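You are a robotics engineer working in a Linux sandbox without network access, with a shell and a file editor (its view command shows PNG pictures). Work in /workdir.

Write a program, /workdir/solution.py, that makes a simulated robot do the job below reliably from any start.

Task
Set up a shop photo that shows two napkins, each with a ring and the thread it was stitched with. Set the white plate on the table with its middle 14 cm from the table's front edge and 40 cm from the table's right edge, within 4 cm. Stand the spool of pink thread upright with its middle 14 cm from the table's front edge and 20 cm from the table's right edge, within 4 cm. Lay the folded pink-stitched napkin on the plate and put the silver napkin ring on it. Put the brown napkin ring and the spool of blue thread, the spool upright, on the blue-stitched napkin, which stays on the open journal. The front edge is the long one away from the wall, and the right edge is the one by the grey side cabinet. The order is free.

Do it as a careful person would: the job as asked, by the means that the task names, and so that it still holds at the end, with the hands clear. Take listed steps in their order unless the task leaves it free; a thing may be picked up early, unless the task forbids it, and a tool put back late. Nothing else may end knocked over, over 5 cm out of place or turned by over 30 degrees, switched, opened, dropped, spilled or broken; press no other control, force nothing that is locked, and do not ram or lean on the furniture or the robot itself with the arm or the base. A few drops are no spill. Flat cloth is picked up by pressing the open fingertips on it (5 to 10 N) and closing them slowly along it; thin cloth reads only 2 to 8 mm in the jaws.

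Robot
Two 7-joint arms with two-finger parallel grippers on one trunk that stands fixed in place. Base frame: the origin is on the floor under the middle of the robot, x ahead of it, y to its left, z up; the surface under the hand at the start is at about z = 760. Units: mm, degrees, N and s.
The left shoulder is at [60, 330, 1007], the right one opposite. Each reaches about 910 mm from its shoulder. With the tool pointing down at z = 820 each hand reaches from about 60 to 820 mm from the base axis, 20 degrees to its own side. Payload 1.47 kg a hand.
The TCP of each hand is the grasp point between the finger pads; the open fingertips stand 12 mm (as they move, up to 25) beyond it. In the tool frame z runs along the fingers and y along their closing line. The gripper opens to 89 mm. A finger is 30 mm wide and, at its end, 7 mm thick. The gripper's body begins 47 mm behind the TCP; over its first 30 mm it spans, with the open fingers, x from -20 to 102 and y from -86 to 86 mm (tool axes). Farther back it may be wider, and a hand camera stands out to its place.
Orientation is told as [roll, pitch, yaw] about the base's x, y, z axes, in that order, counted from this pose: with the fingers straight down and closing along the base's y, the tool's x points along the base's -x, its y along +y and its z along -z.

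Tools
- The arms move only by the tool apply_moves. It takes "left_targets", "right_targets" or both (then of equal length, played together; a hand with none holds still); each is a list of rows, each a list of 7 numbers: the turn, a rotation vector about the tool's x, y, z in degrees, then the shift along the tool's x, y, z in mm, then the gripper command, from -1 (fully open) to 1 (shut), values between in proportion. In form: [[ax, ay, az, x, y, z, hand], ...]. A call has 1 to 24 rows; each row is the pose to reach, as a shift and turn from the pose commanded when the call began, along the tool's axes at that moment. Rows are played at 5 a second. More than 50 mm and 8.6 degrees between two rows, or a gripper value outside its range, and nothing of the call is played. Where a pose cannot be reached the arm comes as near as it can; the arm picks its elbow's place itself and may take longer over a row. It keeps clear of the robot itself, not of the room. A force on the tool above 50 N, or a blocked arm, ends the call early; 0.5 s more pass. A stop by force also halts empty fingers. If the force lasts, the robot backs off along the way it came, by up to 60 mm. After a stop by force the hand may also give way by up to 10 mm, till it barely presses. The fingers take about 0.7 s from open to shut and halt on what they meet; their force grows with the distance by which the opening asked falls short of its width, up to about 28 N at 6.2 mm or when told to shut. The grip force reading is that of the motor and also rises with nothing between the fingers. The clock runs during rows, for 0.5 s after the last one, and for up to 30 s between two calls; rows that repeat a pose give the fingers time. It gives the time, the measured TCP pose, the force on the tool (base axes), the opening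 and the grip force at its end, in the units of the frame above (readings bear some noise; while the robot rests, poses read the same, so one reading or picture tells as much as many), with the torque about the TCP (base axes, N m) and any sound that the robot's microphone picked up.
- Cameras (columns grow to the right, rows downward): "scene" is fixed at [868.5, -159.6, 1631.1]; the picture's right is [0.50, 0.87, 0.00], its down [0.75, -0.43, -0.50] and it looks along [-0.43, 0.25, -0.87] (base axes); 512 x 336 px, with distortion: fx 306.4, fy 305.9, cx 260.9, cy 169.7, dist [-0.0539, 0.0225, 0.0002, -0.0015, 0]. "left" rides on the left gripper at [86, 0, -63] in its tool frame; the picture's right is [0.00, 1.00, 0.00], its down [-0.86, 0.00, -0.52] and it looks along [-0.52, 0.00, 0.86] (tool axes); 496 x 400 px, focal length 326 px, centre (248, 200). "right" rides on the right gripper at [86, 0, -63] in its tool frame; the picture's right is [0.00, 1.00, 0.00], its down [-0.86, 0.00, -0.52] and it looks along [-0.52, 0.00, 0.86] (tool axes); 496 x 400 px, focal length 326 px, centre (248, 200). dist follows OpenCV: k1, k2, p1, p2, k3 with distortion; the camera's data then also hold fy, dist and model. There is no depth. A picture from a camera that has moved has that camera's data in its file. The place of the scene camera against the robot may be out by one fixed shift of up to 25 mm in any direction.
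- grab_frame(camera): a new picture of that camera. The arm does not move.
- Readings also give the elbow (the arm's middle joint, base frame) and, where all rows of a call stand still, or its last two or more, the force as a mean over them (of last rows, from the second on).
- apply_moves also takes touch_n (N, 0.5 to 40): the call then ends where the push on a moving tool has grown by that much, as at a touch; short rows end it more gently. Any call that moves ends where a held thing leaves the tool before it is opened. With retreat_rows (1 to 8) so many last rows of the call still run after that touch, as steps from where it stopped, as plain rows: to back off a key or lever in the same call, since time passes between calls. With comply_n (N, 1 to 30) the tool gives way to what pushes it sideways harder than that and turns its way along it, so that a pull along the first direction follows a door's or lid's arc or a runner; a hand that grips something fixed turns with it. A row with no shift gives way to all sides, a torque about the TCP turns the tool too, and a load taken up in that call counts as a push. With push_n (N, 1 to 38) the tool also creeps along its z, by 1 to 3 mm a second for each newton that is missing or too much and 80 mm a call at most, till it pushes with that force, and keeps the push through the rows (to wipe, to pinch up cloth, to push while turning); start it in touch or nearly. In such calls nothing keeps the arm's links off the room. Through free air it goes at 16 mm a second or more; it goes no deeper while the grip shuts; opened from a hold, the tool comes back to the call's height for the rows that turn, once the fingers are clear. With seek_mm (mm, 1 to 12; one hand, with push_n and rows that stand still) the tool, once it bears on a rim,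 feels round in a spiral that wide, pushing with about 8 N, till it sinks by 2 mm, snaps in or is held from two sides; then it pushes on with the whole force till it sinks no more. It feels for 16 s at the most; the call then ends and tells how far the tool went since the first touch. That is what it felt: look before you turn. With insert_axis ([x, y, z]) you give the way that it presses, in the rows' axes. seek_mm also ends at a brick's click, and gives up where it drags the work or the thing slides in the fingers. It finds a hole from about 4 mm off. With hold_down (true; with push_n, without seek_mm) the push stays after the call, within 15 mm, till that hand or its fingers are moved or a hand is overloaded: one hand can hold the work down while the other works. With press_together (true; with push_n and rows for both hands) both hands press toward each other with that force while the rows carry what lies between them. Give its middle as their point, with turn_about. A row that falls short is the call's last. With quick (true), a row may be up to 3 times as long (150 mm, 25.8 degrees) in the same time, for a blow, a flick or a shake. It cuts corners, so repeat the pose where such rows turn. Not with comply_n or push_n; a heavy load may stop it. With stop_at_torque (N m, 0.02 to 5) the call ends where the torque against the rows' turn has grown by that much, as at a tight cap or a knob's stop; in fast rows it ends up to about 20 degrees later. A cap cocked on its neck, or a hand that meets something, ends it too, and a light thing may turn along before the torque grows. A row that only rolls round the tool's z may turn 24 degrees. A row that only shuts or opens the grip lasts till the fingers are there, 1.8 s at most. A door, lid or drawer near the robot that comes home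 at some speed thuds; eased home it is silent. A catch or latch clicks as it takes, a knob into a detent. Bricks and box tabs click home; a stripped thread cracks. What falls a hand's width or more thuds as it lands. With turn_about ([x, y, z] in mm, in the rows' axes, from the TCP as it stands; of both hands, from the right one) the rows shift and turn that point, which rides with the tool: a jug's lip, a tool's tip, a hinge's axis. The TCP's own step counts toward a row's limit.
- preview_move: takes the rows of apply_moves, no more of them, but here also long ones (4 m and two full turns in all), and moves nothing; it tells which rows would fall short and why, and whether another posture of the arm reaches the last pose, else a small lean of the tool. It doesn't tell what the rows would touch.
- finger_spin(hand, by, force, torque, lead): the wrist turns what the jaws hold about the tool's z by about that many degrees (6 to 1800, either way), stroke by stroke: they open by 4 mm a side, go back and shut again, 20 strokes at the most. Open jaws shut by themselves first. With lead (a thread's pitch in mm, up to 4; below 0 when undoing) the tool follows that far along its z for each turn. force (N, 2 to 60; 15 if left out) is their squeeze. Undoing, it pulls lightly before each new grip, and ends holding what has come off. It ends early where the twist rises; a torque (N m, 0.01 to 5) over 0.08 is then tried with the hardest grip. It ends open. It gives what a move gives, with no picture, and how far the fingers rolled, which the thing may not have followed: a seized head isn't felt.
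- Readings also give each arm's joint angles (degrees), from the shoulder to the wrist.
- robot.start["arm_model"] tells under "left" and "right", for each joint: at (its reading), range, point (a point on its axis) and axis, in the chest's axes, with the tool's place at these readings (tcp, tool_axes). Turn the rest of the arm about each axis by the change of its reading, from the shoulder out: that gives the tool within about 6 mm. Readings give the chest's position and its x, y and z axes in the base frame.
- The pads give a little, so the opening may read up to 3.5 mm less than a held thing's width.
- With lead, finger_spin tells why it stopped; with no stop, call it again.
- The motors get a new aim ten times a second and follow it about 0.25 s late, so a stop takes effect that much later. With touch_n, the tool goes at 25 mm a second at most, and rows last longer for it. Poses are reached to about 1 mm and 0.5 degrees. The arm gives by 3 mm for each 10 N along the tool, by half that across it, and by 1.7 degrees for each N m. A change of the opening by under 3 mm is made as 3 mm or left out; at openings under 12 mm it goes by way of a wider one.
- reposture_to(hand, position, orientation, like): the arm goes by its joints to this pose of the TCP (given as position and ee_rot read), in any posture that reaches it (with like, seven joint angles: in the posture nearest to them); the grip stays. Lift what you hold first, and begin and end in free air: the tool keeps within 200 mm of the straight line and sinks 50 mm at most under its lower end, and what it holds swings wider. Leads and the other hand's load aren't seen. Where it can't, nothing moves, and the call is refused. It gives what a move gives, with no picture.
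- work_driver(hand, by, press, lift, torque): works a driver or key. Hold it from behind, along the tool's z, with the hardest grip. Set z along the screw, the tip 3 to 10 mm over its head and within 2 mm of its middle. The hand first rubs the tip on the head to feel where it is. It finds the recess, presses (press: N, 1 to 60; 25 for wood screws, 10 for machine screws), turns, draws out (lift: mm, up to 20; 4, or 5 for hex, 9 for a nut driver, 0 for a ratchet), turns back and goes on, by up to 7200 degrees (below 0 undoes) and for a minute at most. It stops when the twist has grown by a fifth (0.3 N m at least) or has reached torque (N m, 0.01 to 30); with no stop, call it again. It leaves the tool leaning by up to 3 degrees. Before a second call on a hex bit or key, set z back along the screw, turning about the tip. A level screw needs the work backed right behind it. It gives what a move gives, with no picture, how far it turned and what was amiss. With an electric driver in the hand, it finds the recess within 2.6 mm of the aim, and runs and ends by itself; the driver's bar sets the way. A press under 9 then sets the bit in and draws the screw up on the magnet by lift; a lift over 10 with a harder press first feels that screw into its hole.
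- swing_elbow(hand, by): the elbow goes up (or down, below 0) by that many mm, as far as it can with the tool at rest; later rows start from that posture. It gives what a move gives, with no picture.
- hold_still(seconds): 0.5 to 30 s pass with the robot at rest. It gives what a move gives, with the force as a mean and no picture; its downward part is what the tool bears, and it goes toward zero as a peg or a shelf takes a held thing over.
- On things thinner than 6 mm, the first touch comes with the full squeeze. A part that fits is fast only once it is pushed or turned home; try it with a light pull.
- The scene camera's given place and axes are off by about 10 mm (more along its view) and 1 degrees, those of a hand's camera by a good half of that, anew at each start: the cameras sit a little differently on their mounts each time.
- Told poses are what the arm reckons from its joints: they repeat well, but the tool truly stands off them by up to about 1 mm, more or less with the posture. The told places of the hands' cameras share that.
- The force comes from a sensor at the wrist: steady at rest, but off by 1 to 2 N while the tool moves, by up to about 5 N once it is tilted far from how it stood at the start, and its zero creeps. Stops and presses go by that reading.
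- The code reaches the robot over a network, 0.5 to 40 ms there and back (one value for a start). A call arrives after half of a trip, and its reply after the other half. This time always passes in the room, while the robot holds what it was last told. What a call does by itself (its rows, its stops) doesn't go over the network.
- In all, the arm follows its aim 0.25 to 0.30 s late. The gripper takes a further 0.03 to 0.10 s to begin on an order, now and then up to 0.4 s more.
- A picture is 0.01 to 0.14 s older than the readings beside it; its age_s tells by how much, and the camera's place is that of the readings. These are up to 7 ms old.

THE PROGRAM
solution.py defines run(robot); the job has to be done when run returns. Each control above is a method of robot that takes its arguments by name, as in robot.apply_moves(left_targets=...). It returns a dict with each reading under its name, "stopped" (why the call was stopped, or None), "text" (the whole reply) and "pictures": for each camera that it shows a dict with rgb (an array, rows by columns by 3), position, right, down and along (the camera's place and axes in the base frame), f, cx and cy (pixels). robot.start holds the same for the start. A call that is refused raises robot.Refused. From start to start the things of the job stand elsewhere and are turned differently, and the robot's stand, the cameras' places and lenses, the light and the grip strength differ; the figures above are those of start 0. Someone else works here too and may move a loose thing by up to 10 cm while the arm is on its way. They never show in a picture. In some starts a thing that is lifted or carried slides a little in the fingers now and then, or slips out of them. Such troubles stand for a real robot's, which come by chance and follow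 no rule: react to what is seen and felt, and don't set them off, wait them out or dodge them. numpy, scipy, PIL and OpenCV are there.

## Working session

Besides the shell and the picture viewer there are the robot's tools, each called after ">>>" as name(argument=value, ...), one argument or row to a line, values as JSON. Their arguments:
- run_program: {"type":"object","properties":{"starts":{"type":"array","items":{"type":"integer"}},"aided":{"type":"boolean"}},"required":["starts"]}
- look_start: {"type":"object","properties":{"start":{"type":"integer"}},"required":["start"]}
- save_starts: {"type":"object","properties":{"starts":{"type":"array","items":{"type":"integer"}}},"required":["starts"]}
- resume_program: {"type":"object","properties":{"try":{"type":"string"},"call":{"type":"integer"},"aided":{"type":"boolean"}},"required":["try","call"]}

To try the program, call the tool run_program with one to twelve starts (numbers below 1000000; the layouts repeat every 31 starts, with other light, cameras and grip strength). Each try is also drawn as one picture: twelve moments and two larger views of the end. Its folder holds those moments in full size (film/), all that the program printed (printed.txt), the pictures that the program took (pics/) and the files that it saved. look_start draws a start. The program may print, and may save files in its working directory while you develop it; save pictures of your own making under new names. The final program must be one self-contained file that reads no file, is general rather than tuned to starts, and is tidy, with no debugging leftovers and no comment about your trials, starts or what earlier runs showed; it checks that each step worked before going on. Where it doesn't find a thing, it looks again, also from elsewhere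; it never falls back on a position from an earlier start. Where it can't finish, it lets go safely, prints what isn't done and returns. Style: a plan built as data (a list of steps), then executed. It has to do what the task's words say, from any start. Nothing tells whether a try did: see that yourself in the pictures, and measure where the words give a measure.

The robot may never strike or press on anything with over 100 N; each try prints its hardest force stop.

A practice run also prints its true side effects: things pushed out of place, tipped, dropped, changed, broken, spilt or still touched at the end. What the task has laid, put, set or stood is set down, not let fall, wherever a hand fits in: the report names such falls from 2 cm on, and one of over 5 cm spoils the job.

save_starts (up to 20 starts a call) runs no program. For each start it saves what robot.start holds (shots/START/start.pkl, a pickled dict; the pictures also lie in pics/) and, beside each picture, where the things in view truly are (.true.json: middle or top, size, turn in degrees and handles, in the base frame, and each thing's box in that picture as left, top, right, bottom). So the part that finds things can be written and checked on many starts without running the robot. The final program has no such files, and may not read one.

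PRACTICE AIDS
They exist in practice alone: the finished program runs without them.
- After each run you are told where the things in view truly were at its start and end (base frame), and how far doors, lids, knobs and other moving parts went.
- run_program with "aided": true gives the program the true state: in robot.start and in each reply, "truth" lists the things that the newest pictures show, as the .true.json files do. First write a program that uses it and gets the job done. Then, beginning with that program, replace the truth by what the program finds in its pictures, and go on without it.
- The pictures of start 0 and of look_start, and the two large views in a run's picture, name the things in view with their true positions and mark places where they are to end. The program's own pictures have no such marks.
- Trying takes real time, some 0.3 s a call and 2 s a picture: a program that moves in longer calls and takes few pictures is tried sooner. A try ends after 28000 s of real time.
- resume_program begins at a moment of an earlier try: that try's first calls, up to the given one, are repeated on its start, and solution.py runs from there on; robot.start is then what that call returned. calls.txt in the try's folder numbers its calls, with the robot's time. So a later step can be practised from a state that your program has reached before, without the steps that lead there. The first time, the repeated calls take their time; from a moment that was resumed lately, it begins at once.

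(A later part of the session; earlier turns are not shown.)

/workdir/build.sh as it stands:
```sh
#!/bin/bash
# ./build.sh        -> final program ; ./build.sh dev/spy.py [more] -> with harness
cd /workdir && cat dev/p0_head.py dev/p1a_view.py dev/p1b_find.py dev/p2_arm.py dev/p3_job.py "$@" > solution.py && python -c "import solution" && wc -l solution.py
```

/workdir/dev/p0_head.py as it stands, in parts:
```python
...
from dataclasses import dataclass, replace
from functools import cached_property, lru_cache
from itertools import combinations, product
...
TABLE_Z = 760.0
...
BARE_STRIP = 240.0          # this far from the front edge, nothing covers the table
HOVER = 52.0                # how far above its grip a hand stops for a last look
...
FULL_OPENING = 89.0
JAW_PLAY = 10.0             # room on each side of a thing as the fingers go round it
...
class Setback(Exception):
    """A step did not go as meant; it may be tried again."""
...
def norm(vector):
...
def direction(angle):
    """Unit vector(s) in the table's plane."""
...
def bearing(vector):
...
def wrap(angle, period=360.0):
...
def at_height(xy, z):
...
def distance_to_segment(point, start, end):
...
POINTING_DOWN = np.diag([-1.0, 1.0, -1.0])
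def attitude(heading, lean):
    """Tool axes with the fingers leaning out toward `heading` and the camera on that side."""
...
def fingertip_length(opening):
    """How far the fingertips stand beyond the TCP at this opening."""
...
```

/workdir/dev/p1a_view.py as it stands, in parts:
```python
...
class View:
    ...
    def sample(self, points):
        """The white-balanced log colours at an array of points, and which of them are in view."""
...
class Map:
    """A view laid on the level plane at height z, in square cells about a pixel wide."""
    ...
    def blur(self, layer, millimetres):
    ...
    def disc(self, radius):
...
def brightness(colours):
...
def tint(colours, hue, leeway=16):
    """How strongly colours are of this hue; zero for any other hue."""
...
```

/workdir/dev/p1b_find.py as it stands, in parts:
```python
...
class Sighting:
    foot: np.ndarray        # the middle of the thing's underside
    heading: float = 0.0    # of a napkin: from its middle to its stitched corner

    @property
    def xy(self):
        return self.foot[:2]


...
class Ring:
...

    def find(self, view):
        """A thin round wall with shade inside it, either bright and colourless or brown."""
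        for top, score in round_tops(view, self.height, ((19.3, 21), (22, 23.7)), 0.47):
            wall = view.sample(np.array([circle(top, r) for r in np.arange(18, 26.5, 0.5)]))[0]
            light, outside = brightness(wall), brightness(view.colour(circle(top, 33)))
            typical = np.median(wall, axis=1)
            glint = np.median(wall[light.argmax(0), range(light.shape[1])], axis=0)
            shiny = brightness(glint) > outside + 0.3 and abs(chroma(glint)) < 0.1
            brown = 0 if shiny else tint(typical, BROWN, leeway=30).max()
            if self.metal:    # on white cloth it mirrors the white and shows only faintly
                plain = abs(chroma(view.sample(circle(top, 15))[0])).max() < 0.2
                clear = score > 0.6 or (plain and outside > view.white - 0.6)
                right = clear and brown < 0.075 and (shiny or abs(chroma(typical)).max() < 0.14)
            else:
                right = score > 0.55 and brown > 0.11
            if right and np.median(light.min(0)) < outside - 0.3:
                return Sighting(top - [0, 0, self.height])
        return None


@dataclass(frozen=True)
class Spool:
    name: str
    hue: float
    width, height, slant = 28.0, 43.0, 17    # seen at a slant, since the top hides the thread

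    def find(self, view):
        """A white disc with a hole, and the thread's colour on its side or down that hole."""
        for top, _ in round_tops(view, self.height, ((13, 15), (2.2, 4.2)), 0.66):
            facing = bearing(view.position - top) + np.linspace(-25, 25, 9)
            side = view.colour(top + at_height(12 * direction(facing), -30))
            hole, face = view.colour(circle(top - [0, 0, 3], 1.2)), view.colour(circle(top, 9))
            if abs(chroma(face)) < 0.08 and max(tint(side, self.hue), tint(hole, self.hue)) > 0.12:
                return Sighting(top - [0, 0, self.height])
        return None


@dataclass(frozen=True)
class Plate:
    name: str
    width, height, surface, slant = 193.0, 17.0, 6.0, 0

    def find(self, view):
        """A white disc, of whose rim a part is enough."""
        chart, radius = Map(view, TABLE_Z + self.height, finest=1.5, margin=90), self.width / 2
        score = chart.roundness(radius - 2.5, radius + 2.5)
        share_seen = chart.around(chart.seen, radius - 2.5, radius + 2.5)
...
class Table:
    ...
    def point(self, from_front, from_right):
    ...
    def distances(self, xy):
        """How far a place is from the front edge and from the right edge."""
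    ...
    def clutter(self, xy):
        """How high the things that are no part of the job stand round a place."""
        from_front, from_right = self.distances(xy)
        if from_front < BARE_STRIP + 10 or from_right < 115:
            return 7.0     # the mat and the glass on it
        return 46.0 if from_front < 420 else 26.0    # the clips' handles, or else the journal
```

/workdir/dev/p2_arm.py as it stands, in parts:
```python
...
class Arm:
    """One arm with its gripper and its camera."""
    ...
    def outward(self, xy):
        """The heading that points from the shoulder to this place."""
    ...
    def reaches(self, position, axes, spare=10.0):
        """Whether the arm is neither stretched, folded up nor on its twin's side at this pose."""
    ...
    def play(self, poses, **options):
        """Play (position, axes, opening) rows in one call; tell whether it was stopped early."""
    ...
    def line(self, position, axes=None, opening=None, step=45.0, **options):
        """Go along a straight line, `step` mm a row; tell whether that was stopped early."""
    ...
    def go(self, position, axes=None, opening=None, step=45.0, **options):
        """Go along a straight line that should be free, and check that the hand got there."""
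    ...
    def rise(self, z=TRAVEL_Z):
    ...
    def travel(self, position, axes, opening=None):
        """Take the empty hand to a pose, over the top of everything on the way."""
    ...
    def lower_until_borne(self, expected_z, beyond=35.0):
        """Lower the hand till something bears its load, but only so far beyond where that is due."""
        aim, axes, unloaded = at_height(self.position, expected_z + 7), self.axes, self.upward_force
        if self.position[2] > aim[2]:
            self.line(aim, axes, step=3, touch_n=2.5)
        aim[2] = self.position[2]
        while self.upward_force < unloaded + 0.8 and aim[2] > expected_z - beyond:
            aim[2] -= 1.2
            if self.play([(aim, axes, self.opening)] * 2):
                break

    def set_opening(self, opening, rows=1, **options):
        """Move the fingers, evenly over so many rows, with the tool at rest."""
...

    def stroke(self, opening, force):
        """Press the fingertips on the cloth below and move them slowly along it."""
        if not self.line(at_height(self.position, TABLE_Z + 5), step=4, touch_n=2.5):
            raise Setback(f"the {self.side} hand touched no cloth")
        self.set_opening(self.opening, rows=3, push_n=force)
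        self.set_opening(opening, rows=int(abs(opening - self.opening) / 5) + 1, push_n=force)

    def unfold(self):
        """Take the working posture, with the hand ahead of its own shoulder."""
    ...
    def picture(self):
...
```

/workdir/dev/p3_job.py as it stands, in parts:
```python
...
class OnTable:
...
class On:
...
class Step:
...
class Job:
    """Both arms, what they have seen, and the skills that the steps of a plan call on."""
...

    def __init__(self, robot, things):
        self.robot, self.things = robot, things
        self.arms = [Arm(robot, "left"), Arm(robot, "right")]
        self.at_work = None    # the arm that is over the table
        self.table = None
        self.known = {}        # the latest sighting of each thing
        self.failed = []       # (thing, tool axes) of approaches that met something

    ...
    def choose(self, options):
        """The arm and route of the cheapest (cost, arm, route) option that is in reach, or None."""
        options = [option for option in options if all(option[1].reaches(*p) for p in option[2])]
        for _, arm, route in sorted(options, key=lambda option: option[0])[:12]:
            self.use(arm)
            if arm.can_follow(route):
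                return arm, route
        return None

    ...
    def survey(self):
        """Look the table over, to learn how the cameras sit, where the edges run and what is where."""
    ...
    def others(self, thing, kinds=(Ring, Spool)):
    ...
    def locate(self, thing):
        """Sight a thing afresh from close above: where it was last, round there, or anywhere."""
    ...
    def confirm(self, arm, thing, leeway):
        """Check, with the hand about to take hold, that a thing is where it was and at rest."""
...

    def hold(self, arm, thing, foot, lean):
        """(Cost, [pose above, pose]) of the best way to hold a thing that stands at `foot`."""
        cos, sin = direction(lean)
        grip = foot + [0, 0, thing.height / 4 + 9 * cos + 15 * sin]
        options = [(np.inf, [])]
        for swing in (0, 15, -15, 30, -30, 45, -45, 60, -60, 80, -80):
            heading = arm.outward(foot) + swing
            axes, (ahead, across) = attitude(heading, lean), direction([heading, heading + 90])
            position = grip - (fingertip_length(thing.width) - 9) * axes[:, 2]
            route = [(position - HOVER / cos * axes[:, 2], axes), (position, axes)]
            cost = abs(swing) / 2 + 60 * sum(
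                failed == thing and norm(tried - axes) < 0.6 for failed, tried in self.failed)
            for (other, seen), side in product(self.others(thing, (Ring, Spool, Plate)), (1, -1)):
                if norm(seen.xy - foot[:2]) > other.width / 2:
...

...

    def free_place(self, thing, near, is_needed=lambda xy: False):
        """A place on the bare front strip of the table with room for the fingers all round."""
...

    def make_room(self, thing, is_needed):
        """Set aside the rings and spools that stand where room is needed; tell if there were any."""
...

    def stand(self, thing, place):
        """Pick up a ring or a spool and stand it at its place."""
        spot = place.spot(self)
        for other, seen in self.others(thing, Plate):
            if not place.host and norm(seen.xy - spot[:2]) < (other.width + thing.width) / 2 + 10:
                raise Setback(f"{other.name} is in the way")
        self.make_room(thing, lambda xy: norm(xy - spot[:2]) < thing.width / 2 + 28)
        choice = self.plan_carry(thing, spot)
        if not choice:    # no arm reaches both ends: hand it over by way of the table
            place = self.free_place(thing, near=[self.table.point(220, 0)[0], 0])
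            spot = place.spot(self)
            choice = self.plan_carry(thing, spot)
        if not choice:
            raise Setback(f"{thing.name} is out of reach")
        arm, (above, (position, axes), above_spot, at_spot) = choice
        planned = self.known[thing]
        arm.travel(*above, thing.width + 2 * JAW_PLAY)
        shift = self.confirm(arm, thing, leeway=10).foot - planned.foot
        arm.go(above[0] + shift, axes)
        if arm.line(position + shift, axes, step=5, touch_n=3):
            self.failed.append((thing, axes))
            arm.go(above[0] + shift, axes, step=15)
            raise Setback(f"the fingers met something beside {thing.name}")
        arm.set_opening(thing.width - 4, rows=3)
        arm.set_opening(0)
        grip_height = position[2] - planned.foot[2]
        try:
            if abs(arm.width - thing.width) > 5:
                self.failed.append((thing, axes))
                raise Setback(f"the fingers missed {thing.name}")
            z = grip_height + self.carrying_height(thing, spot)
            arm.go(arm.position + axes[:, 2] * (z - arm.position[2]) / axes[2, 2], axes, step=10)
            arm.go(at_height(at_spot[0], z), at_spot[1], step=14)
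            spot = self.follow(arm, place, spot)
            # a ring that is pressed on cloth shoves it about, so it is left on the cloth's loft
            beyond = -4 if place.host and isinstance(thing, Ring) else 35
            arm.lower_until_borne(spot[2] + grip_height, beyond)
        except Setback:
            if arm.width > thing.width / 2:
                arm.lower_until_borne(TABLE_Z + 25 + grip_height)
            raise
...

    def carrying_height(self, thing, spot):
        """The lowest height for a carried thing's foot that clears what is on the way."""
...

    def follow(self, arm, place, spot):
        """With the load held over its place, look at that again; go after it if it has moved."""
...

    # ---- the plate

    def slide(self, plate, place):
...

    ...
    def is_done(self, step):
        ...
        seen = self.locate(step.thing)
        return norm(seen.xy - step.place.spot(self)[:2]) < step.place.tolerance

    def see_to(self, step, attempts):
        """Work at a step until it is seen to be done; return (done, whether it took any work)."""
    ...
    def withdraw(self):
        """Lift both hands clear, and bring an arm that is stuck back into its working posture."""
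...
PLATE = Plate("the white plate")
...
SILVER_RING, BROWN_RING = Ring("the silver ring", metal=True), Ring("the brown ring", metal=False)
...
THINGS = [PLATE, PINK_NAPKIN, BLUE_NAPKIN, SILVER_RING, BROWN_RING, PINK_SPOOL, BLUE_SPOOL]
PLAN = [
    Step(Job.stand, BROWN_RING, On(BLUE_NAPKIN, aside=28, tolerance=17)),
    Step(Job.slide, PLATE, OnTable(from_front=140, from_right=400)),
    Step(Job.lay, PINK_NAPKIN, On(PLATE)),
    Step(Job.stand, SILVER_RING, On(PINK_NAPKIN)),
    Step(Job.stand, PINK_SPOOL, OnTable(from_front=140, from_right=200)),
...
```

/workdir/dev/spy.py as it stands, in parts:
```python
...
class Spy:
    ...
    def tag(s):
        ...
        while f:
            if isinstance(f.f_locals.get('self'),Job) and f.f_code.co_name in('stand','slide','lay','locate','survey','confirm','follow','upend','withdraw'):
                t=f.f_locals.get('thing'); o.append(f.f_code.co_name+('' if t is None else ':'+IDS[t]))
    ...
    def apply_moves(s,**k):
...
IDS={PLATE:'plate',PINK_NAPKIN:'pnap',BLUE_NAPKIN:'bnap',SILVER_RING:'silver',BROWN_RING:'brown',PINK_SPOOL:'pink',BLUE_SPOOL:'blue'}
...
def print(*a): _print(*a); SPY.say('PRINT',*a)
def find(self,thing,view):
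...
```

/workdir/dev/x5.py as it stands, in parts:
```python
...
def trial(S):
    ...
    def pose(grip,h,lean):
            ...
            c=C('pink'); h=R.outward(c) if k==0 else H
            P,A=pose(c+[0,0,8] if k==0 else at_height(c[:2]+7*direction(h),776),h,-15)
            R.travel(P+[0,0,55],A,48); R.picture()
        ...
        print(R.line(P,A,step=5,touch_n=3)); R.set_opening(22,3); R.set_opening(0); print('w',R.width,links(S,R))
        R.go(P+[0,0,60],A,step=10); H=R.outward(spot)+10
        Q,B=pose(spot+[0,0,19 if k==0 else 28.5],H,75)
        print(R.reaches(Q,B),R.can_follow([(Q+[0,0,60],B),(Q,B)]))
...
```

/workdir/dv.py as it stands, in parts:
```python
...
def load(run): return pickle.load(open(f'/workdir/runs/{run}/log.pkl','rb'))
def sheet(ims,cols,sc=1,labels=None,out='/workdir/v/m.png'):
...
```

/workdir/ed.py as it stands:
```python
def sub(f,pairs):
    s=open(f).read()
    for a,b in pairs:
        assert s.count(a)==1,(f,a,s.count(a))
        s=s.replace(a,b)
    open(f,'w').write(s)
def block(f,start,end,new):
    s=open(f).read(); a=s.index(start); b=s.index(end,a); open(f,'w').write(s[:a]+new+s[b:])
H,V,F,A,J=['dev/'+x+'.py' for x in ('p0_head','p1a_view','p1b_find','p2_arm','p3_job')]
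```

```bash
cd /workdir && head -22 runs/025_start3/log.txt | cut -c1-200; head -20 runs/025_start3/calls.txt | tr '\n' ';'; cat > dev/x6.py <<'E'
def run(robot):
    global SPY
    S=SPY=Spy(robot); print(robot.start['text'][-900:])
    r=robot.start
    A=Rotation.from_euler('xyz',r['right_ee_rot'],degrees=True).as_matrix()@POINTING_DOWN
    r=robot.apply_moves(right_targets=[[0,0,0,*(A.T@[0,0,-3*k]),1] for k in range(1,12)]); print(r['text'])
E
./build.sh dev/spy.py dev/x6.py
```

```text
reposture right
reposture left
13.2 - left [276.7, 641.0, 1006.5] F [0.1, 0.1, -0.2] w 88.7 0.0  
15.5 - right [657.4, -210.2, 894.0] F [-0.4, 0.0, 0.2] w 47.7 0.2  
16.5 - right [656.4, -208.4, 861.6] F [-0.3, 0.3, 0.1] w 47.7 0.0  
pic 0 right -
19.6 - right [657.6, -209.8, 805.9] F [-0.2, 0.0, 0.1] w 47.7 0.1  
PRINT False
21.6 - right [657.6, -209.6, 805.9] F [-0.2, -0.1, 0.2] w 27.2 13.9  
22.5 - right [657.6, -209.6, 806.0] F [-0.1, 0.2, 0.2] w 27.2 27.2  
PRINT w 27.2 ([[345, -393, 1066], [662, -242, 1062], [696, -201, 951]], [-22, 76, 77, 62, -65, 99, 27])
24.6 - right [656.6, -209.5, 866.3] F [-0.2, 0.2, -0.3] w 27.2 27.0  
PRINT True True
30.0 - right [426.5, 9.9, 845.9] F [0.5, 0.2, 0.7] w 27.2 27.1  
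31.3 - right [397.2, 37.4, 842.3] F [0.1, 0.1, 0.8] w 27.2 27.3  
33.1 - right [397.6, 38.5, 831.0] F [0.2, 0.2, 0.8] w 27.2 26.9  
34.0 - right [397.6, 38.4, 831.1] F [0.0, 0.1, 0.9] w 27.2 26.9  
34.9 - right [397.6, 38.5, 831.1] F [0.1, 0.2, 0.8] w 27.2 27.0  
35.7 - right [397.6, 38.5, 831.1] F [0.2, 0.2, 0.8] w 27.2 26.9  
36.4 - right [397.6, 38.5, 831.1] F [0.2, 0.3, 0.6] w 27.2 26.9  
37.1 - right [397.6, 38.5, 831.1] F [0.1, 0.3, 0.8] w 27.2 26.6  
37.9 - right [397.6, 38.5, 831.1] F [-0.1, 0.2, 0.8] w 27.2 26.7  
1 5.5 s reposture_to;2 10.6 s reposture_to;3 13.2 s apply_moves;4 15.5 s apply_moves;5 16.5 s apply_moves;6 16.5 s grab_frame;7 19.6 s apply_moves;8 21.6 s apply_moves;9 22.5 s apply_moves;10 24.6 s apply_moves;11 24.7 s preview_move;12 30.0 s apply_moves;13 31.3 s apply_moves;14 33.1 s apply_moves;15 34.0 s apply_moves;16 34.9 s apply_moves;17 35.7 s apply_moves;18 36.4 s apply_moves;19 37.1 s apply_moves;20 37.9 s apply_moves;1149 solution.py
```

>>> resume_program(
  try="025_start3",
  call=17,
  aided=true,
)

```text
start 3: the program ran to its end; ended at 36 s after 1 calls; force stops 0; side effects: thread pink tipped; thread pink is still touched; picture: runs/026_start3/film.png
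truly, at the start (base frame, mm): white plate middle [372.0, 239.0, 768.0], turned -85.0 degrees; table front strip top [395.0, 530.0, 760.0], turned -90.0 degrees; thread spool middle [653.0, -210.0, 783.0], turned -143.0 degrees; thread spool middle [756.0, -199.0, 783.0], turned -13.0 degrees; blue stitched napkin middle [816.0, 43.0, 785.0], its own corners [[900.0, 18.0, 783.0], [898.0, 24.0, 785.0], [894.0, 21.0, 786.0], [895.0, 19.0, 786.0]], 27% lying open; napkin ring middle [422.0, -165.0, 774.0], turned 78.0 degrees; pink stitched napkin middle [395.0, 411.0, 762.0], its own corners [[309.0, 411.0, 761.0], [311.0, 407.0, 762.0], [314.0, 409.0, 763.0], [313.0, 413.0, 763.0]], 27% lying open; napkin ring middle [303.0, -195.0, 774.0], turned 134.0 degrees; left clip lever middle [612.0, 348.0, 788.0], turned to -1.4 degrees (shut -29.0, open 20.0); binder clip middle [599.0, 356.0, 780.0], turned -123.0 degrees; right clip lever middle [614.0, -30.0, 788.0], turned to -1.3 degrees (shut -29.0, open 20.0); binder clip middle [602.0, -39.0, 780.0], turned -52.0 degrees; napkin box lid middle [750.0, 293.0, 808.0], turned to -0.0 degrees (shut 0.0, open 150.0); red stitched napkin middle [754.0, 295.0, 786.0], its own corners [[680.0, 339.0, 786.0], [680.0, 336.0, 786.0], [684.0, 337.0, 788.0], [684.0, 340.0, 788.0]], 27% lying open; clear napkin box middle [754.0, 294.0, 795.0], turned -76.0 degrees; journal cover middle [770.0, 275.0, 776.0], turned to -0.0 degrees (shut 180.0, open 0.0)
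truly, at the end (base frame, mm): white plate middle [372.0, 239.0, 768.0], turned -85.0 degrees; table front strip top [395.0, 530.0, 760.0], turned -90.0 degrees; thread spool middle [409.0, 57.0, 828.0], turned -32.0 degrees; thread spool middle [756.0, -199.0, 783.0], turned -13.0 degrees; blue stitched napkin middle [816.0, 43.0, 785.0], its own corners [[900.0, 18.0, 783.0], [898.0, 24.0, 785.0], [894.0, 21.0, 786.0], [895.0, 19.0, 786.0]], 27% lying open; napkin ring middle [422.0, -165.0, 774.0], turned 78.0 degrees; pink stitched napkin middle [395.0, 411.0, 762.0], its own corners [[309.0, 411.0, 761.0], [311.0, 407.0, 762.0], [314.0, 409.0, 763.0], [313.0, 413.0, 763.0]], 27% lying open; napkin ring middle [303.0, -195.0, 774.0], turned 134.0 degrees; binder clip middle [602.0, -39.0, 780.0], turned -52.0 degrees; right clip lever middle [614.0, -30.0, 788.0], turned to -1.3 degrees (shut -29.0, open 20.0); art journal middle [769.0, 66.0, 775.0], turned -90.0 degrees; left clip lever middle [612.0, 348.0, 788.0], turned to -1.4 degrees (shut -29.0, open 20.0); binder clip middle [599.0, 356.0, 780.0], turned -123.0 degrees; stained plastic board middle [777.0, 29.0, 767.0], turned -90.0 degrees; napkin box lid middle [750.0, 293.0, 808.0], turned to -0.0 degrees (shut 0.0, open 150.0); glass work board middle [816.0, 151.0, 764.0], turned -90.0 degrees
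truly, parts that move: left clip lever turns from -29 (shut) to 20 (open) degrees: -1.4 at the start, -1.4 to -1.4 on the way, -1.4 at the end; right clip lever turns from -29 (shut) to 20 (open) degrees: -1.3 at the start, -1.3 to -1.3 on the way, -1.3 at the end; napkin box lid turns from 0 (shut) to 150 (open) degrees: -0 at the start, -0 to -0 on the way, -0 at the end; journal cover turns from 180 (shut) to 0 (open) degrees: -0 at the start, -0 to -0 on the way, -0 at the end; basket handle turns from 0 (shut) to 180 (open) degrees: -0 at the start, -0 to -0 on the way, -0 at the end
clock: 35.7
left_position: [276.7, 640.7, 1006.3]
left_ee_rot: [0.0, 20.1, -125.0]
left_ft_force: [0.0, 0.0, 0.0]
left_torque: [0.0, 0.01, -0.01]
left_gripper_width: 88.7
left_grip_force: 0.0
left_joint angles: [-140.8, 91.0, 131.2, 140.5, -74.9, 105.1, 55.7]
left_elbow: [-142.0, 545.9, 1037.1]
right_position: [397.5, 38.5, 831.1]
right_ee_rot: [-0.6, 74.9, -123.0]
right_ft_force: [0.2, 0.2, 0.8]
right_torque: [-0.13, 0.05, 0.0]
right_gripper_width: 27.2
right_grip_force: 27.0
right_joint angles: [-66.1, 117.4, 62.3, 143.9, -174.9, 33.2, 49.2]
right_elbow: [203.0, -538.9, 849.9]
right hand out of reach, approached as far as the arm can: row 1 (row 1: the arm would meet the robot's body; short by 4.0 mm and 0.0 degrees)
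right joints allow a turn about the tool's z of: [0.0, -220.0]
chest position: [-0.1, 0.1, 1007.0]
chest axes: [[1.0, 0.0, 0.0], [0.0, 1.0, 0.0], [0.0, 0.0, 1.0]]
clock: 36.4
left_position: [276.7, 640.7, 1006.3]
left_ee_rot: [0.0, 20.1, -125.0]
left_ft_force: [0.0, 0.0, -0.2]
left_torque: [0.01, 0.0, 0.0]
left_gripper_width: 88.7
left_grip_force: 0.0
left_joint angles: [-140.8, 91.0, 131.2, 140.5, -74.9, 105.1, 55.7]
left_elbow: [-142.0, 545.9, 1037.1]
right_position: [397.5, 38.5, 831.1]
right_ee_rot: [-0.6, 74.9, -123.0]
right_ft_force: [0.1, 0.1, 0.8]
right_torque: [-0.12, 0.05, 0.0]
right_gripper_width: 27.2
right_grip_force: 26.9
right_joint angles: [-66.1, 117.4, 62.3, 143.9, -174.9, 33.2, 49.2]
right_elbow: [203.0, -538.9, 849.9]
right hand out of reach, approached as far as the arm can: row 1 (row 1: the arm would meet the robot's body; short by 3.0 mm and 0.0 degrees)
right joints allow a turn about the tool's z of: [0.0, -220.0]
chest position: [-0.1, 0.1, 1007.0]
chest axes: [[1.0, 0.0, 0.0], [0.0, 1.0, 0.0], [0.0, 0.0, 1.0]]
```

```bash
cd /workdir && sed -i 's/776),h,-15)/777.5),h,-15 if k==0 else -30)/; s/,H,75)/,H,58)/; s/H=R.outward(spot)+10/H=R.outward(spot)-10/; s/19 if k==0/23 if k==0/' dev/x5.py && ./build.sh dev/spy.py dev/x5.py
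```

```text
1175 solution.py
```

>>> run_program(
  starts=[3],
  aided=true,
)

```text
start 3: the program ran to its end; ended at 89 s after 55 calls; force stops 0; side effects: thread pink tipped; picture: runs/027_start3/film.png
truly, at the start (base frame, mm): white plate middle [372.0, 239.0, 768.0], turned -85.0 degrees; table front strip top [395.0, 530.0, 760.0], turned -90.0 degrees; thread spool middle [653.0, -210.0, 783.0], turned -143.0 degrees; thread spool middle [756.0, -199.0, 783.0], turned -13.0 degrees; blue stitched napkin middle [816.0, 43.0, 785.0], its own corners [[900.0, 18.0, 783.0], [898.0, 24.0, 785.0], [894.0, 21.0, 786.0], [895.0, 19.0, 786.0]], 27% lying open; napkin ring middle [422.0, -165.0, 774.0], turned 78.0 degrees; pink stitched napkin middle [395.0, 411.0, 762.0], its own corners [[309.0, 411.0, 761.0], [311.0, 407.0, 762.0], [314.0, 409.0, 763.0], [313.0, 413.0, 763.0]], 27% lying open; napkin ring middle [303.0, -195.0, 774.0], turned 134.0 degrees; left clip lever middle [612.0, 348.0, 788.0], turned to -1.4 degrees (shut -29.0, open 20.0); binder clip middle [599.0, 356.0, 780.0], turned -123.0 degrees; right clip lever middle [614.0, -30.0, 788.0], turned to -1.3 degrees (shut -29.0, open 20.0); binder clip middle [602.0, -39.0, 780.0], turned -52.0 degrees; napkin box lid middle [750.0, 293.0, 808.0], turned to -0.0 degrees (shut 0.0, open 150.0); red stitched napkin middle [754.0, 295.0, 786.0], its own corners [[680.0, 339.0, 786.0], [680.0, 336.0, 786.0], [684.0, 337.0, 788.0], [684.0, 340.0, 788.0]], 27% lying open; clear napkin box middle [754.0, 294.0, 795.0], turned -76.0 degrees; journal cover middle [770.0, 275.0, 776.0], turned to -0.0 degrees (shut 180.0, open 0.0)
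truly, at the end (base frame, mm): white plate middle [372.0, 239.0, 768.0], turned -85.0 degrees; table front strip top [395.0, 530.0, 760.0], turned -90.0 degrees; thread spool middle [406.0, 53.0, 781.0], turned 9.0 degrees; thread spool middle [756.0, -199.0, 783.0], turned -13.0 degrees; blue stitched napkin middle [816.0, 43.0, 785.0], its own corners [[900.0, 18.0, 783.0], [898.0, 24.0, 785.0], [894.0, 21.0, 786.0], [895.0, 19.0, 786.0]], 27% lying open; napkin ring middle [422.0, -165.0, 774.0], turned 78.0 degrees; pink stitched napkin middle [395.0, 411.0, 762.0], its own corners [[309.0, 411.0, 761.0], [311.0, 407.0, 762.0], [314.0, 409.0, 763.0], [313.0, 413.0, 763.0]], 27% lying open; napkin ring middle [303.0, -195.0, 774.0], turned 134.0 degrees; binder clip middle [602.0, -39.0, 780.0], turned -52.0 degrees; right clip lever middle [614.0, -30.0, 788.0], turned to -1.3 degrees (shut -29.0, open 20.0)
truly, parts that move: left clip lever turns from -29 (shut) to 20 (open) degrees: -1.4 at the start, -1.4 to -1.4 on the way, -1.4 at the end; right clip lever turns from -29 (shut) to 20 (open) degrees: -1.3 at the start, -1.3 to -1.3 on the way, -1.3 at the end; napkin box lid turns from 0 (shut) to 150 (open) degrees: -0 at the start, -0 to -0 on the way, -0 at the end; journal cover turns from 180 (shut) to 0 (open) degrees: -0 at the start, -0 to -0 on the way, -0 at the end; basket handle turns from 0 (shut) to 180 (open) degrees: -0 at the start, -0 to -0 on the way, -0 at the end
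False
w 27.2 ([[345, -394, 1065], [662, -243, 1061], [695, -202, 950]], [-23, 76, 77, 62, -65, 99, 26])
True True
[-0.4742256  -0.80622266 -3.04747073] 3.8 ([[320, -461, 1070], [280, -141, 930], [294, -36, 867]], [-37, 74, 72, 148, -162, 64, 102])
{'name': 'thread spool', 'centre': [408.0, 53.0, 774.0], 'size': [28.0, 28.0, 43.0], 'yaw': -53.0, 'tilt': 90, 'foot_top_z': [755.0, 793.0]}
False
w 27.6 ([[336, -237, 1069], [503, 70, 1036], [480, 108, 921]], [9, 75, 72, 69, -52, 104, 36])
True True
[ 0.2257744  -0.50622266  0.35252927] 3.4 ([[312, -439, 1121], [284, -134, 949], [294, -35, 876]], [-34, 64, 73, 148, -157, 60, 110])
{'name': 'thread spool', 'centre': [406.0, 53.0, 781.0], 'size': [28.0, 28.0, 43.0], 'yaw': 9.0, 'tilt': 180, 'foot_top_z': [760.0, 803.0]}
EXC ^^^^^^^^^^^^^^^^^^^^^^^
  File "solution.py", line 576, in travel
    self.go(position, axes, opening)
    ~~~~~~~^^^^^^^^^^^^^^^^^^^^^^^^^
  File "solution.py", line 564, in go
    raise Setback(f"the {self.side} hand fell short of its aim")
<run_path>.Setback: the right hand fell short of its aim
```

```bash
cd /workdir && tail -22 runs/027_start3/log.txt | head -14 | cut -c1-170; python - <<'E'
from dv import *
L=load('027_start3'); print(len(L))
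sheet([e['pic']['rgb'] for e in L],2,1.1,list(range(9)))
E
```

```text
PRINT [ 0.2257744  -0.50622266  0.35252927] 3.4 ([[312, -439, 1121], [284, -134, 949], [294, -35, 876]], [-34, 64, 73, 148, -157, 60, 110])
76.6 - right [395.2, 42.2, 795.7] F [0.4, -0.2, 0.8] w 44.5 0.1  
78.7 - right [395.0, 42.3, 856.1] F [0.6, 0.0, 0.5] w 44.5 0.1  
80.6 - right [387.1, 31.0, 867.7] F [0.5, 0.1, 0.3] w 88.7 0.1  
pic 3 right -
   TRUE pink [408.0, 53.0, 774.0] -> [406.0, 53.0, 781.0] 180 None None
PRINT {'name': 'thread spool', 'centre': [406.0, 53.0, 781.0], 'size': [28.0, 28.0, 43.0], 'yaw': 9.0, 'tilt': 180, 'foot_top_z': [760.0, 803.0]}
81.6 - right [387.0, 31.1, 895.3] F [0.5, 0.1, 0.3] w 88.7 0.1  
83.1 - right [366.8, 8.5, 894.9] F [0.7, 0.2, 0.4] w 88.7 0.1  
84.2 - right [365.5, 8.6, 849.1] F [0.7, 0.1, 0.6] w 88.7 0.1  
pic 4 right -
85.4 - right [366.1, 9.0, 895.5] F [0.5, 0.0, 0.5] w 88.7 0.0  
88.1 - right [341.8, -165.0, 925.2] F [0.7, -0.1, 0.1] w 88.7 0.0  
89.4 - right [338.7, -188.3, 929.2] F [0.8, -0.3, 0.1] w 88.7 0.1  
5
```

View /workdir/v/m.png

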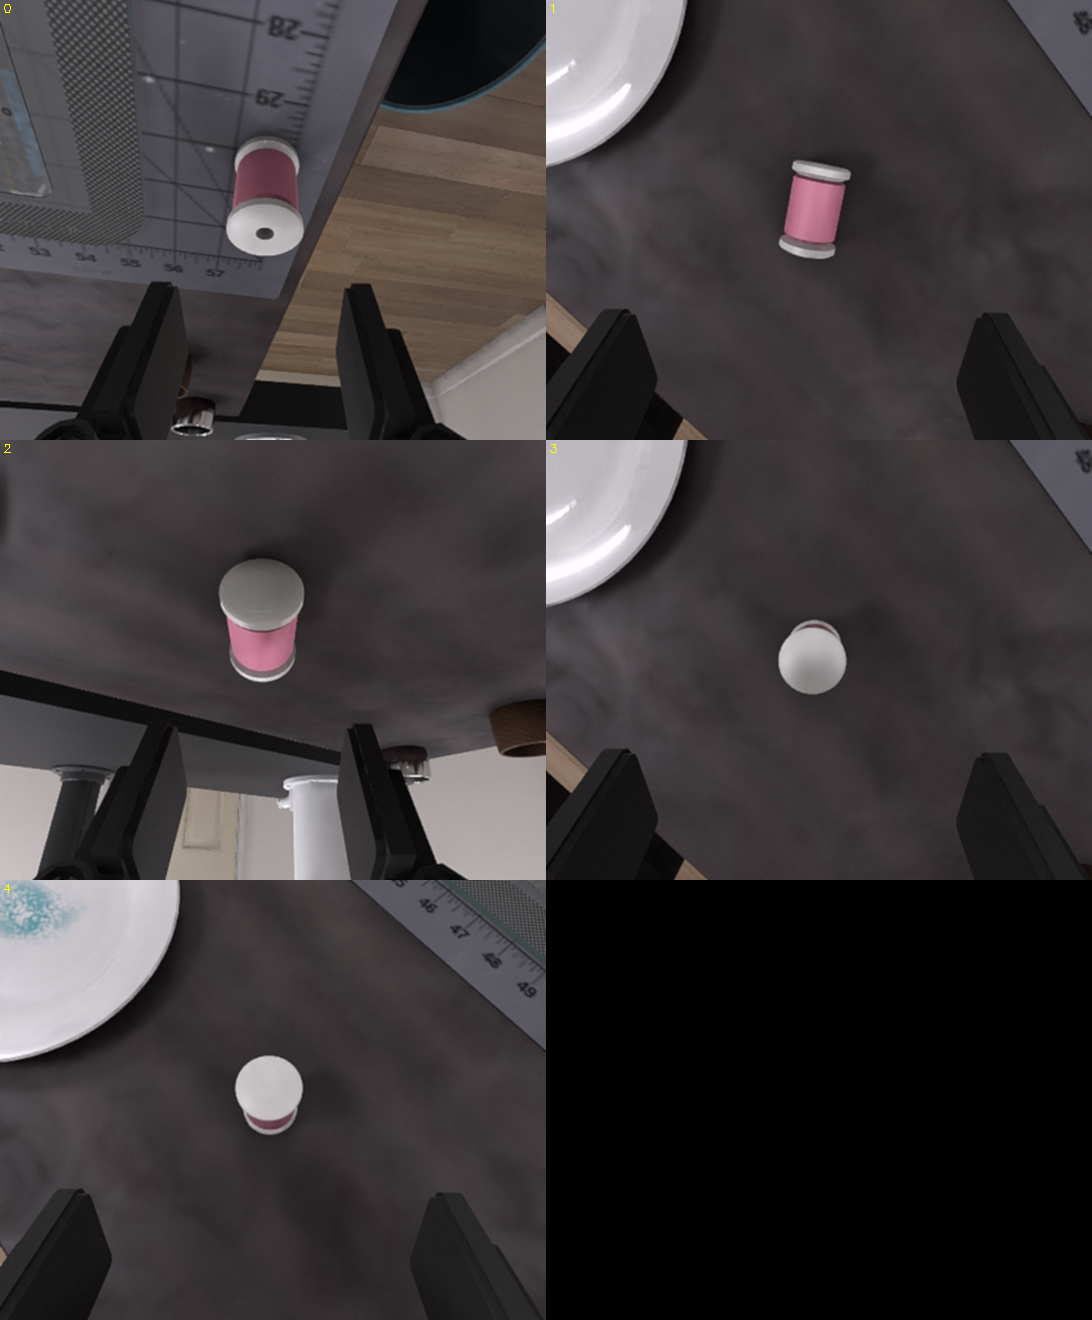

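```bash
cd /workdir && python - <<'E'
from ed import *
sub(F,[('''    heading: float = 0.0    # of a napkin: from its middle to its stitched corner
''','''    heading: float = 0.0    # toward a napkin's stitched corner, or along a fallen spool
    fallen: bool = False
'''),
('''    def find(self, view):
        """A white disc with a hole,''','''    def find(self, view):
        return self.find_upright(view) or self.find_fallen(view)

    def find_upright(self, view):
        """A white disc with a hole,'''),
('''        return None


@dataclass(frozen=True)
class Plate''','''        return None

    def find_fallen(self, view):
        """The whole oblong of thread that a spool on its side shows from above."""
        chart = Map(view, TABLE_Z + 10 + self.width / 2)
        thread = tint(chart.blur(chart.colours, 0.7), self.hue, leeway=22) > 0.18
        count, patches = cv2.connectedComponents(cv2.morphologyEx(
            (thread & chart.seen).astype(np.uint8), cv2.MORPH_OPEN, chart.disc(3)))
        for patch in range(1, count):
            points = chart.points[patches == patch]
            variances, axes = np.linalg.eigh(np.cov(points[:, :2].T))
            middle, (short, long) = points.mean(0), np.sqrt(12 * variances)
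            solid = len(points) * chart.cell ** 2 > 0.93 * short * long
            steep = norm((view.position - middle)[:2]) < 0.5 * (view.position[2] - middle[2])
            if solid and steep and 20 < short < long / 1.2 and 30 < long < 44:
                return Sighting(middle - [0, 0, self.width / 2], bearing(axes[:, 1]), fallen=True)
        return None

    def shows_top(self, view, seen):
        """Whether the end of a fallen spool that lies toward its heading is the one with the hole."""
        ahead, across = at_height(direction([seen.heading, seen.heading + 90]), 0)
        middle = seen.foot + self.height / 2 * ahead + [0, 0, self.width / 2]
        face = [middle + y * across + [0, 0, z] for y, z in product(range(-6, 7), repeat=2)]
        light = brightness(view.sample(np.array(face))[0])
        return np.percentile(light, 8) < np.median(light) - 0.2


@dataclass(frozen=True)
class Plate'''),
("from_front < BARE_STRIP + 10 or from_right < 115","from_front < BARE_STRIP + 25 or from_right < 135")])
block(J,"    def hold(self","    def free_place",'''    def hold(self, arm, thing, foot, lean, headings=None):
        """(Cost, [pose above, pose]) of the best way to hold a thing that stands at `foot`."""
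        cos, sin = direction(abs(lean))
        grip = foot + [0, 0, thing.height / 4 + 9 * cos + 15 * sin]
        options = [(np.inf, [])]
        for heading in headings or arm.outward(foot) + self.SWINGS:
            axes, (ahead, across) = attitude(heading, lean), direction([heading, heading + 90])
            position = grip - (fingertip_length(thing.width) - 9) * axes[:, 2]
            route = [(position - HOVER / cos * axes[:, 2], axes), (position, axes)]
            swing = abs(wrap(heading - arm.outward(foot)))
            cost = swing / 2 + 60 * sum(
                failed == thing and norm(tried - axes) < 0.6 for failed, tried in self.failed)
            for (other, seen), side in product(self.others(thing, (Ring, Spool, Plate)), (1, -1)):
                if norm(seen.xy - foot[:2]) > other.width / 2:
                    finger = foot[:2] + side * (thing.width / 2 + JAW_PLAY + 4) * across
                    room = distance_to_segment(
                        seen.xy, finger + 14 * ahead, finger - (12 + 35 * sin / cos) * ahead)
                    cost += 8 * max(0, other.width / 2 + 13 - room)
            if swing < 100 and all(arm.reaches(*pose) for pose in route):
                options.append((cost, route))
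        return min(options, key=lambda option: option[0])

    def option(self, arm, take, put, lean):
        """The (cost, arm, route) that joins two holds; far things ask for a leaning tool."""
        if not take[1] or not put[1]:
            return np.inf, arm, []
        route = take[1] + put[1]
        best_lean = np.interp(self.table.distances(route[1][0])[0], [400, 550], [0, 44])
        reach = max(norm((position - arm.shoulder)[:2]) for position, _ in route[1::2])
        return take[0] + put[0] + abs(lean - best_lean) + reach / 20, arm, route

    def plan_carry(self, thing, spot):
        """An arm, and its poses at both ends, for taking an upright thing to a spot."""
        ends = (self.known[thing].foot, spot)
        return self.choose([self.option(arm, *(self.hold(arm, thing, end, lean) for end in ends), lean)
                            for arm, lean in product(self.arms, self.LEANS)])

''')
block(J,"    def stand(self","    def carrying_height",'''    def stand(self, thing, place):
        """Pick up a ring or a spool and stand it at its place."""
        if self.known[thing].fallen:
            self.upend(thing, *self.fetch(thing))
            return
        spot = place.spot(self)
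        for other, seen in self.others(thing, Plate):
            if not place.host and norm(seen.xy - spot[:2]) < (other.width + thing.width) / 2 + 10:
                raise Setback(f"{other.name} is in the way")
        self.make_room(thing, lambda xy: norm(xy - spot[:2]) < thing.width / 2 + 28)
        choice = self.plan_carry(thing, spot)
        if not choice:    # no arm reaches both ends: hand it over by way of the table
            place = self.free_place(thing, near=[self.table.point(220, 0)[0], 0])
            choice = self.plan_carry(thing, place.spot(self))
        if not choice:
            raise Setback(f"{thing.name} is out of reach")
        arm, ((above, _), (position, axes), *arrival) = choice
        planned = self.known[thing]
        arm.travel(above, axes, thing.width + 2 * JAW_PLAY)
        shift = self.confirm(arm, thing, leeway=10).foot - planned.foot
        arm.go(above + shift, axes)
        if arm.line(position + shift, axes, step=5, touch_n=3):
            self.failed.append((thing, axes))
            arm.go(above + shift, axes, step=15)
            raise Setback(f"the fingers met something beside {thing.name}")
        self.carry(arm, thing, place, arrival)

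    def carry(self, arm, thing, place, arrival):
        """Shut the fingers on a thing, bring it to the poses of `arrival` and set it down."""
        (above, _), (position, axes) = arrival
        seen, spot = self.known[thing], place.spot(self)
        grip_height, widest = position[2] - spot[2], thing.height if seen.fallen else thing.width
        try:
            arm.set_opening(thing.width - 4, rows=3)
            arm.set_opening(0)
            if not thing.width - 7 < arm.width < widest + 5:
                self.failed.append((thing, arm.axes))
                raise Setback(f"the fingers missed {thing.name}")
            z, along = grip_height + self.carrying_height(thing, spot), arm.axes[:, 2]
            arm.go(arm.position + along * (z - arm.position[2]) / along[2], step=10)
            arm.go(at_height(position, z), axes, step=14)
            spot = self.follow(arm, place, spot)
            # a ring that is pressed on cloth shoves it about, so it is left on the cloth's loft
            beyond = -4 if place.host and isinstance(thing, Ring) else 35
            arm.lower_until_borne(spot[2] + grip_height, beyond)
        except (Setback, self.robot.Refused):
            if arm.width > thing.width / 2:
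                arm.lower_until_borne(TABLE_Z + 25 + grip_height)
            raise
        finally:
            self.known[thing] = Sighting(at_height(arm.position + 15 * arm.axes[:, 2], spot[2]))
            arm.opening = max(arm.width - 4, 0)
            arm.set_opening(min(arm.width + 14, FULL_OPENING), rows=3)
            arm.go(arm.position - HOVER * arm.axes[:, 2], step=12)

''')
sub(J,[("(above, _), (position, axes) = arrival\n        seen","position, axes = arrival\n        seen"),
("bring it to the poses of `arrival` and set it down","bring the hand to the pose `arrival` and set it down"),
("(position, axes), *arrival) = choice","(position, axes), _, arrival) = choice"),
('''    # ---- the plate
''','''    # ---- a spool that has fallen over

    def fetch(self, spool):
        """Lay it where a hand has room to tilt, pointing away from the arm; return arm and place."""
        seen, options, places = self.known[spool], [], {}
        over = at_height(seen.xy, TABLE_Z + 20)
        for arm in self.arms:
            with suppress(Setback):
                near = self.table.point(130, max(self.table.distances(seen.xy)[1], 130))
                places[arm] = self.free_place(spool, near, partial(self.is_cramped, arm, spool))
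        for arm, lean, quarter, skew in product(places, self.LEANS, range(4), (0, -18, 18)):
            spot, by_ends = places[arm].spot(self), quarter % 2
            take = self.hold(arm, spool, over, lean, [seen.heading + 90 * quarter + skew])
            put = self.hold(arm, spool, spot, 0 if by_ends else lean,
                            [arm.outward(spot) + self.TILTING_SWING + 90 * by_ends])
            options.append(self.option(arm, (take[0] + abs(skew), take[1]), (0, put[1]), lean))
        choice = self.choose(options)
        if not choice:
            raise Setback(f"{spool.name} has fallen out of reach")
        arm, (above, pose, _, arrival) = choice
        by_ends = abs(pose[1][:2, 1] @ direction(seen.heading)) > 0.7
        arm.travel(*above, (spool.height if by_ends else spool.width) + 3 * JAW_PLAY)
        arm.straddle(*pose)
        self.carry(arm, spool, places[arm], arrival)
        return arm, places[arm]

    def is_cramped(self, arm, spool, xy):
        """Whether a hand that tilts to and fro over this place might meet something."""
        ahead = direction(arm.outward(xy) + self.TILTING_SWING)
        room = [distance_to_segment(seen.xy, xy - 100 * ahead, xy + 100 * ahead) - other.width / 2
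                for other, seen in self.others(spool, (Ring, Spool, Plate))]
        return (min(room, default=99) < 60 or self.table.clutter(xy + 130 * ahead) > 10
                or not 380 < norm(xy - arm.shoulder[:2]) < 580)

    def upend(self, spool, arm, place):
        """See which end is its top, take it near that end and tilt the hand by a quarter turn."""
        arm.rise()
        arm.unfold()
        seen = self.locate(spool)
        if not seen.fallen:
            return
        heading = arm.outward(seen.xy) + self.TILTING_SWING
        seen = replace(seen, heading=heading + wrap(seen.heading - heading, 180))
        for far_end_up, leans in ((True, (-30, 58)), (False, (58, -30))):
            over = seen.xy + (7 if far_end_up else -7) * direction(seen.heading)
            take = self.hold(arm, spool, at_height(over, TABLE_Z + 8), leans[0], [seen.heading])
            put = self.hold(arm, spool, place.spot(self), leans[1], [heading])
            if not self.choose([self.option(arm, take, put, 0)]):
                raise Setback(f"{spool.name} lies where the hand can't tilt")
            position, axes = take[1][1]
            arm.travel(position + [0, 0, 40], axes, spool.width + 2 * JAW_PLAY)
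            if not far_end_up or spool.shows_top(arm.picture(), seen):
                arm.straddle(position, axes)
                self.carry(arm, spool, place, put[1][1])
                break
        arm.rise()
        arm.unfold()

    # ---- the plate
'''),
('''        options = [option for option in options if all(option[1].reaches(*p) for p in option[2])]
''','''        options = [(cost, arm, route) for cost, arm, route in options
                   if route and all(arm.reaches(*pose) for pose in route)]
'''),
('''    def __init__(self, robot, things):''','''    SWINGS = np.array([0, 15, -15, 30, -30, 45, -45, 60, -60, 80, -80])    # off the arm's direction
    LEANS = (0, 10, 20, 28, 36, 44, 52)
    TILTING_SWING = -20    # at which the wrist is freest to tilt

    def __init__(self, robot, things):'''),
('''        return norm(seen.xy - step.place.spot(self)[:2]) < step.place.tolerance''','''        return not seen.fallen and norm(seen.xy - step.place.spot(self)[:2]) < step.place.tolerance''')])
sub(H,[("cached_property, lru_cache","cached_property, lru_cache, partial")])
sub(A,[('''    def stroke(self''','''    def straddle(self, position, axes):
        """Go to a pose, then down till the open fingertips are just clear of what lies below."""
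        if not self.line(position, axes, step=5, touch_n=3):
            self.line(at_height(position, TABLE_Z + 15), axes, step=3, touch_n=2.5)
        self.go(self.position + [0, 0, 4], axes)

    def stroke(self'''),
('''            if self.play([(aim, axes, self.opening)] * 2):
                break
''','''            if self.play([(aim, axes, self.opening)] * 2) or self.position[2] > aim[2] + 6:
                break
''')])
E
cat > dev/x7.py <<'E'
# tips spools over at random places by truth, then lets the real steps recover
def run(robot):
    global SPY
    S=SPY=Spy(robot)
    try: trial(S)
    except Exception: print('EXC',traceback.format_exc()[-600:])
    pickle.dump(S.log,open('log.pkl','wb'))
def trial(S):
    job=Job(S,THINGS); job.survey(); rng=np.random.default_rng(int(abs(S.start['left_position'][0])*10))
    for step in (PLAN[0],PLAN[1],Step(Job.stand,SILVER_RING,On(PLATE))): job.see_to(step,3)
    lower=Arm.lower_until_borne
    for n in range(4):
        step=PLAN[4+n%2]; thing=step.thing; k=IDS[thing]
        place=OnTable(*rng.uniform(*(([100,60],[330,135]),([440,50],[560,215]))[n%2]))
        def tip(self,z,beyond=0):
            A=Rotation.from_rotvec(self.axes[:,1]*(38 if self.axes[2,2]>-0.9 else -38),degrees=True).as_matrix()@self.axes
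            for B in (A,self.axes@A.T@self.axes):
                P=self.position+[0,0,-5]
                if self.reaches(P,B) and B[2,2]<-0.25: self.line(P,B,step=8); break
            Arm.lower_until_borne=lower
        Arm.lower_until_borne=tip
        for _ in range(3):
            try:
                if Arm.lower_until_borne is tip: job.locate(thing); job.stand(thing,place)
            except Setback as e: job.withdraw()
        Arm.lower_until_borne=lower
        try: job.locate(thing)
        except Setback: pass
        q=S.known[k]; a=(k,job.table.distances(np.array(q['centre'])).round().tolist(),q['centre'][2],q['tilt']); t=S.last['clock']
        ok=job.see_to(step,6); q=S.known[k]; print(*a,'->',ok[0],q['tilt'],round(S.last['clock']-t))
E
sed -i "s/'upend','withdraw'/'upend','fetch','withdraw'/" dev/spy.py; ./build.sh dev/spy.py dev/x7.py
```

```text
1282 solution.py
```

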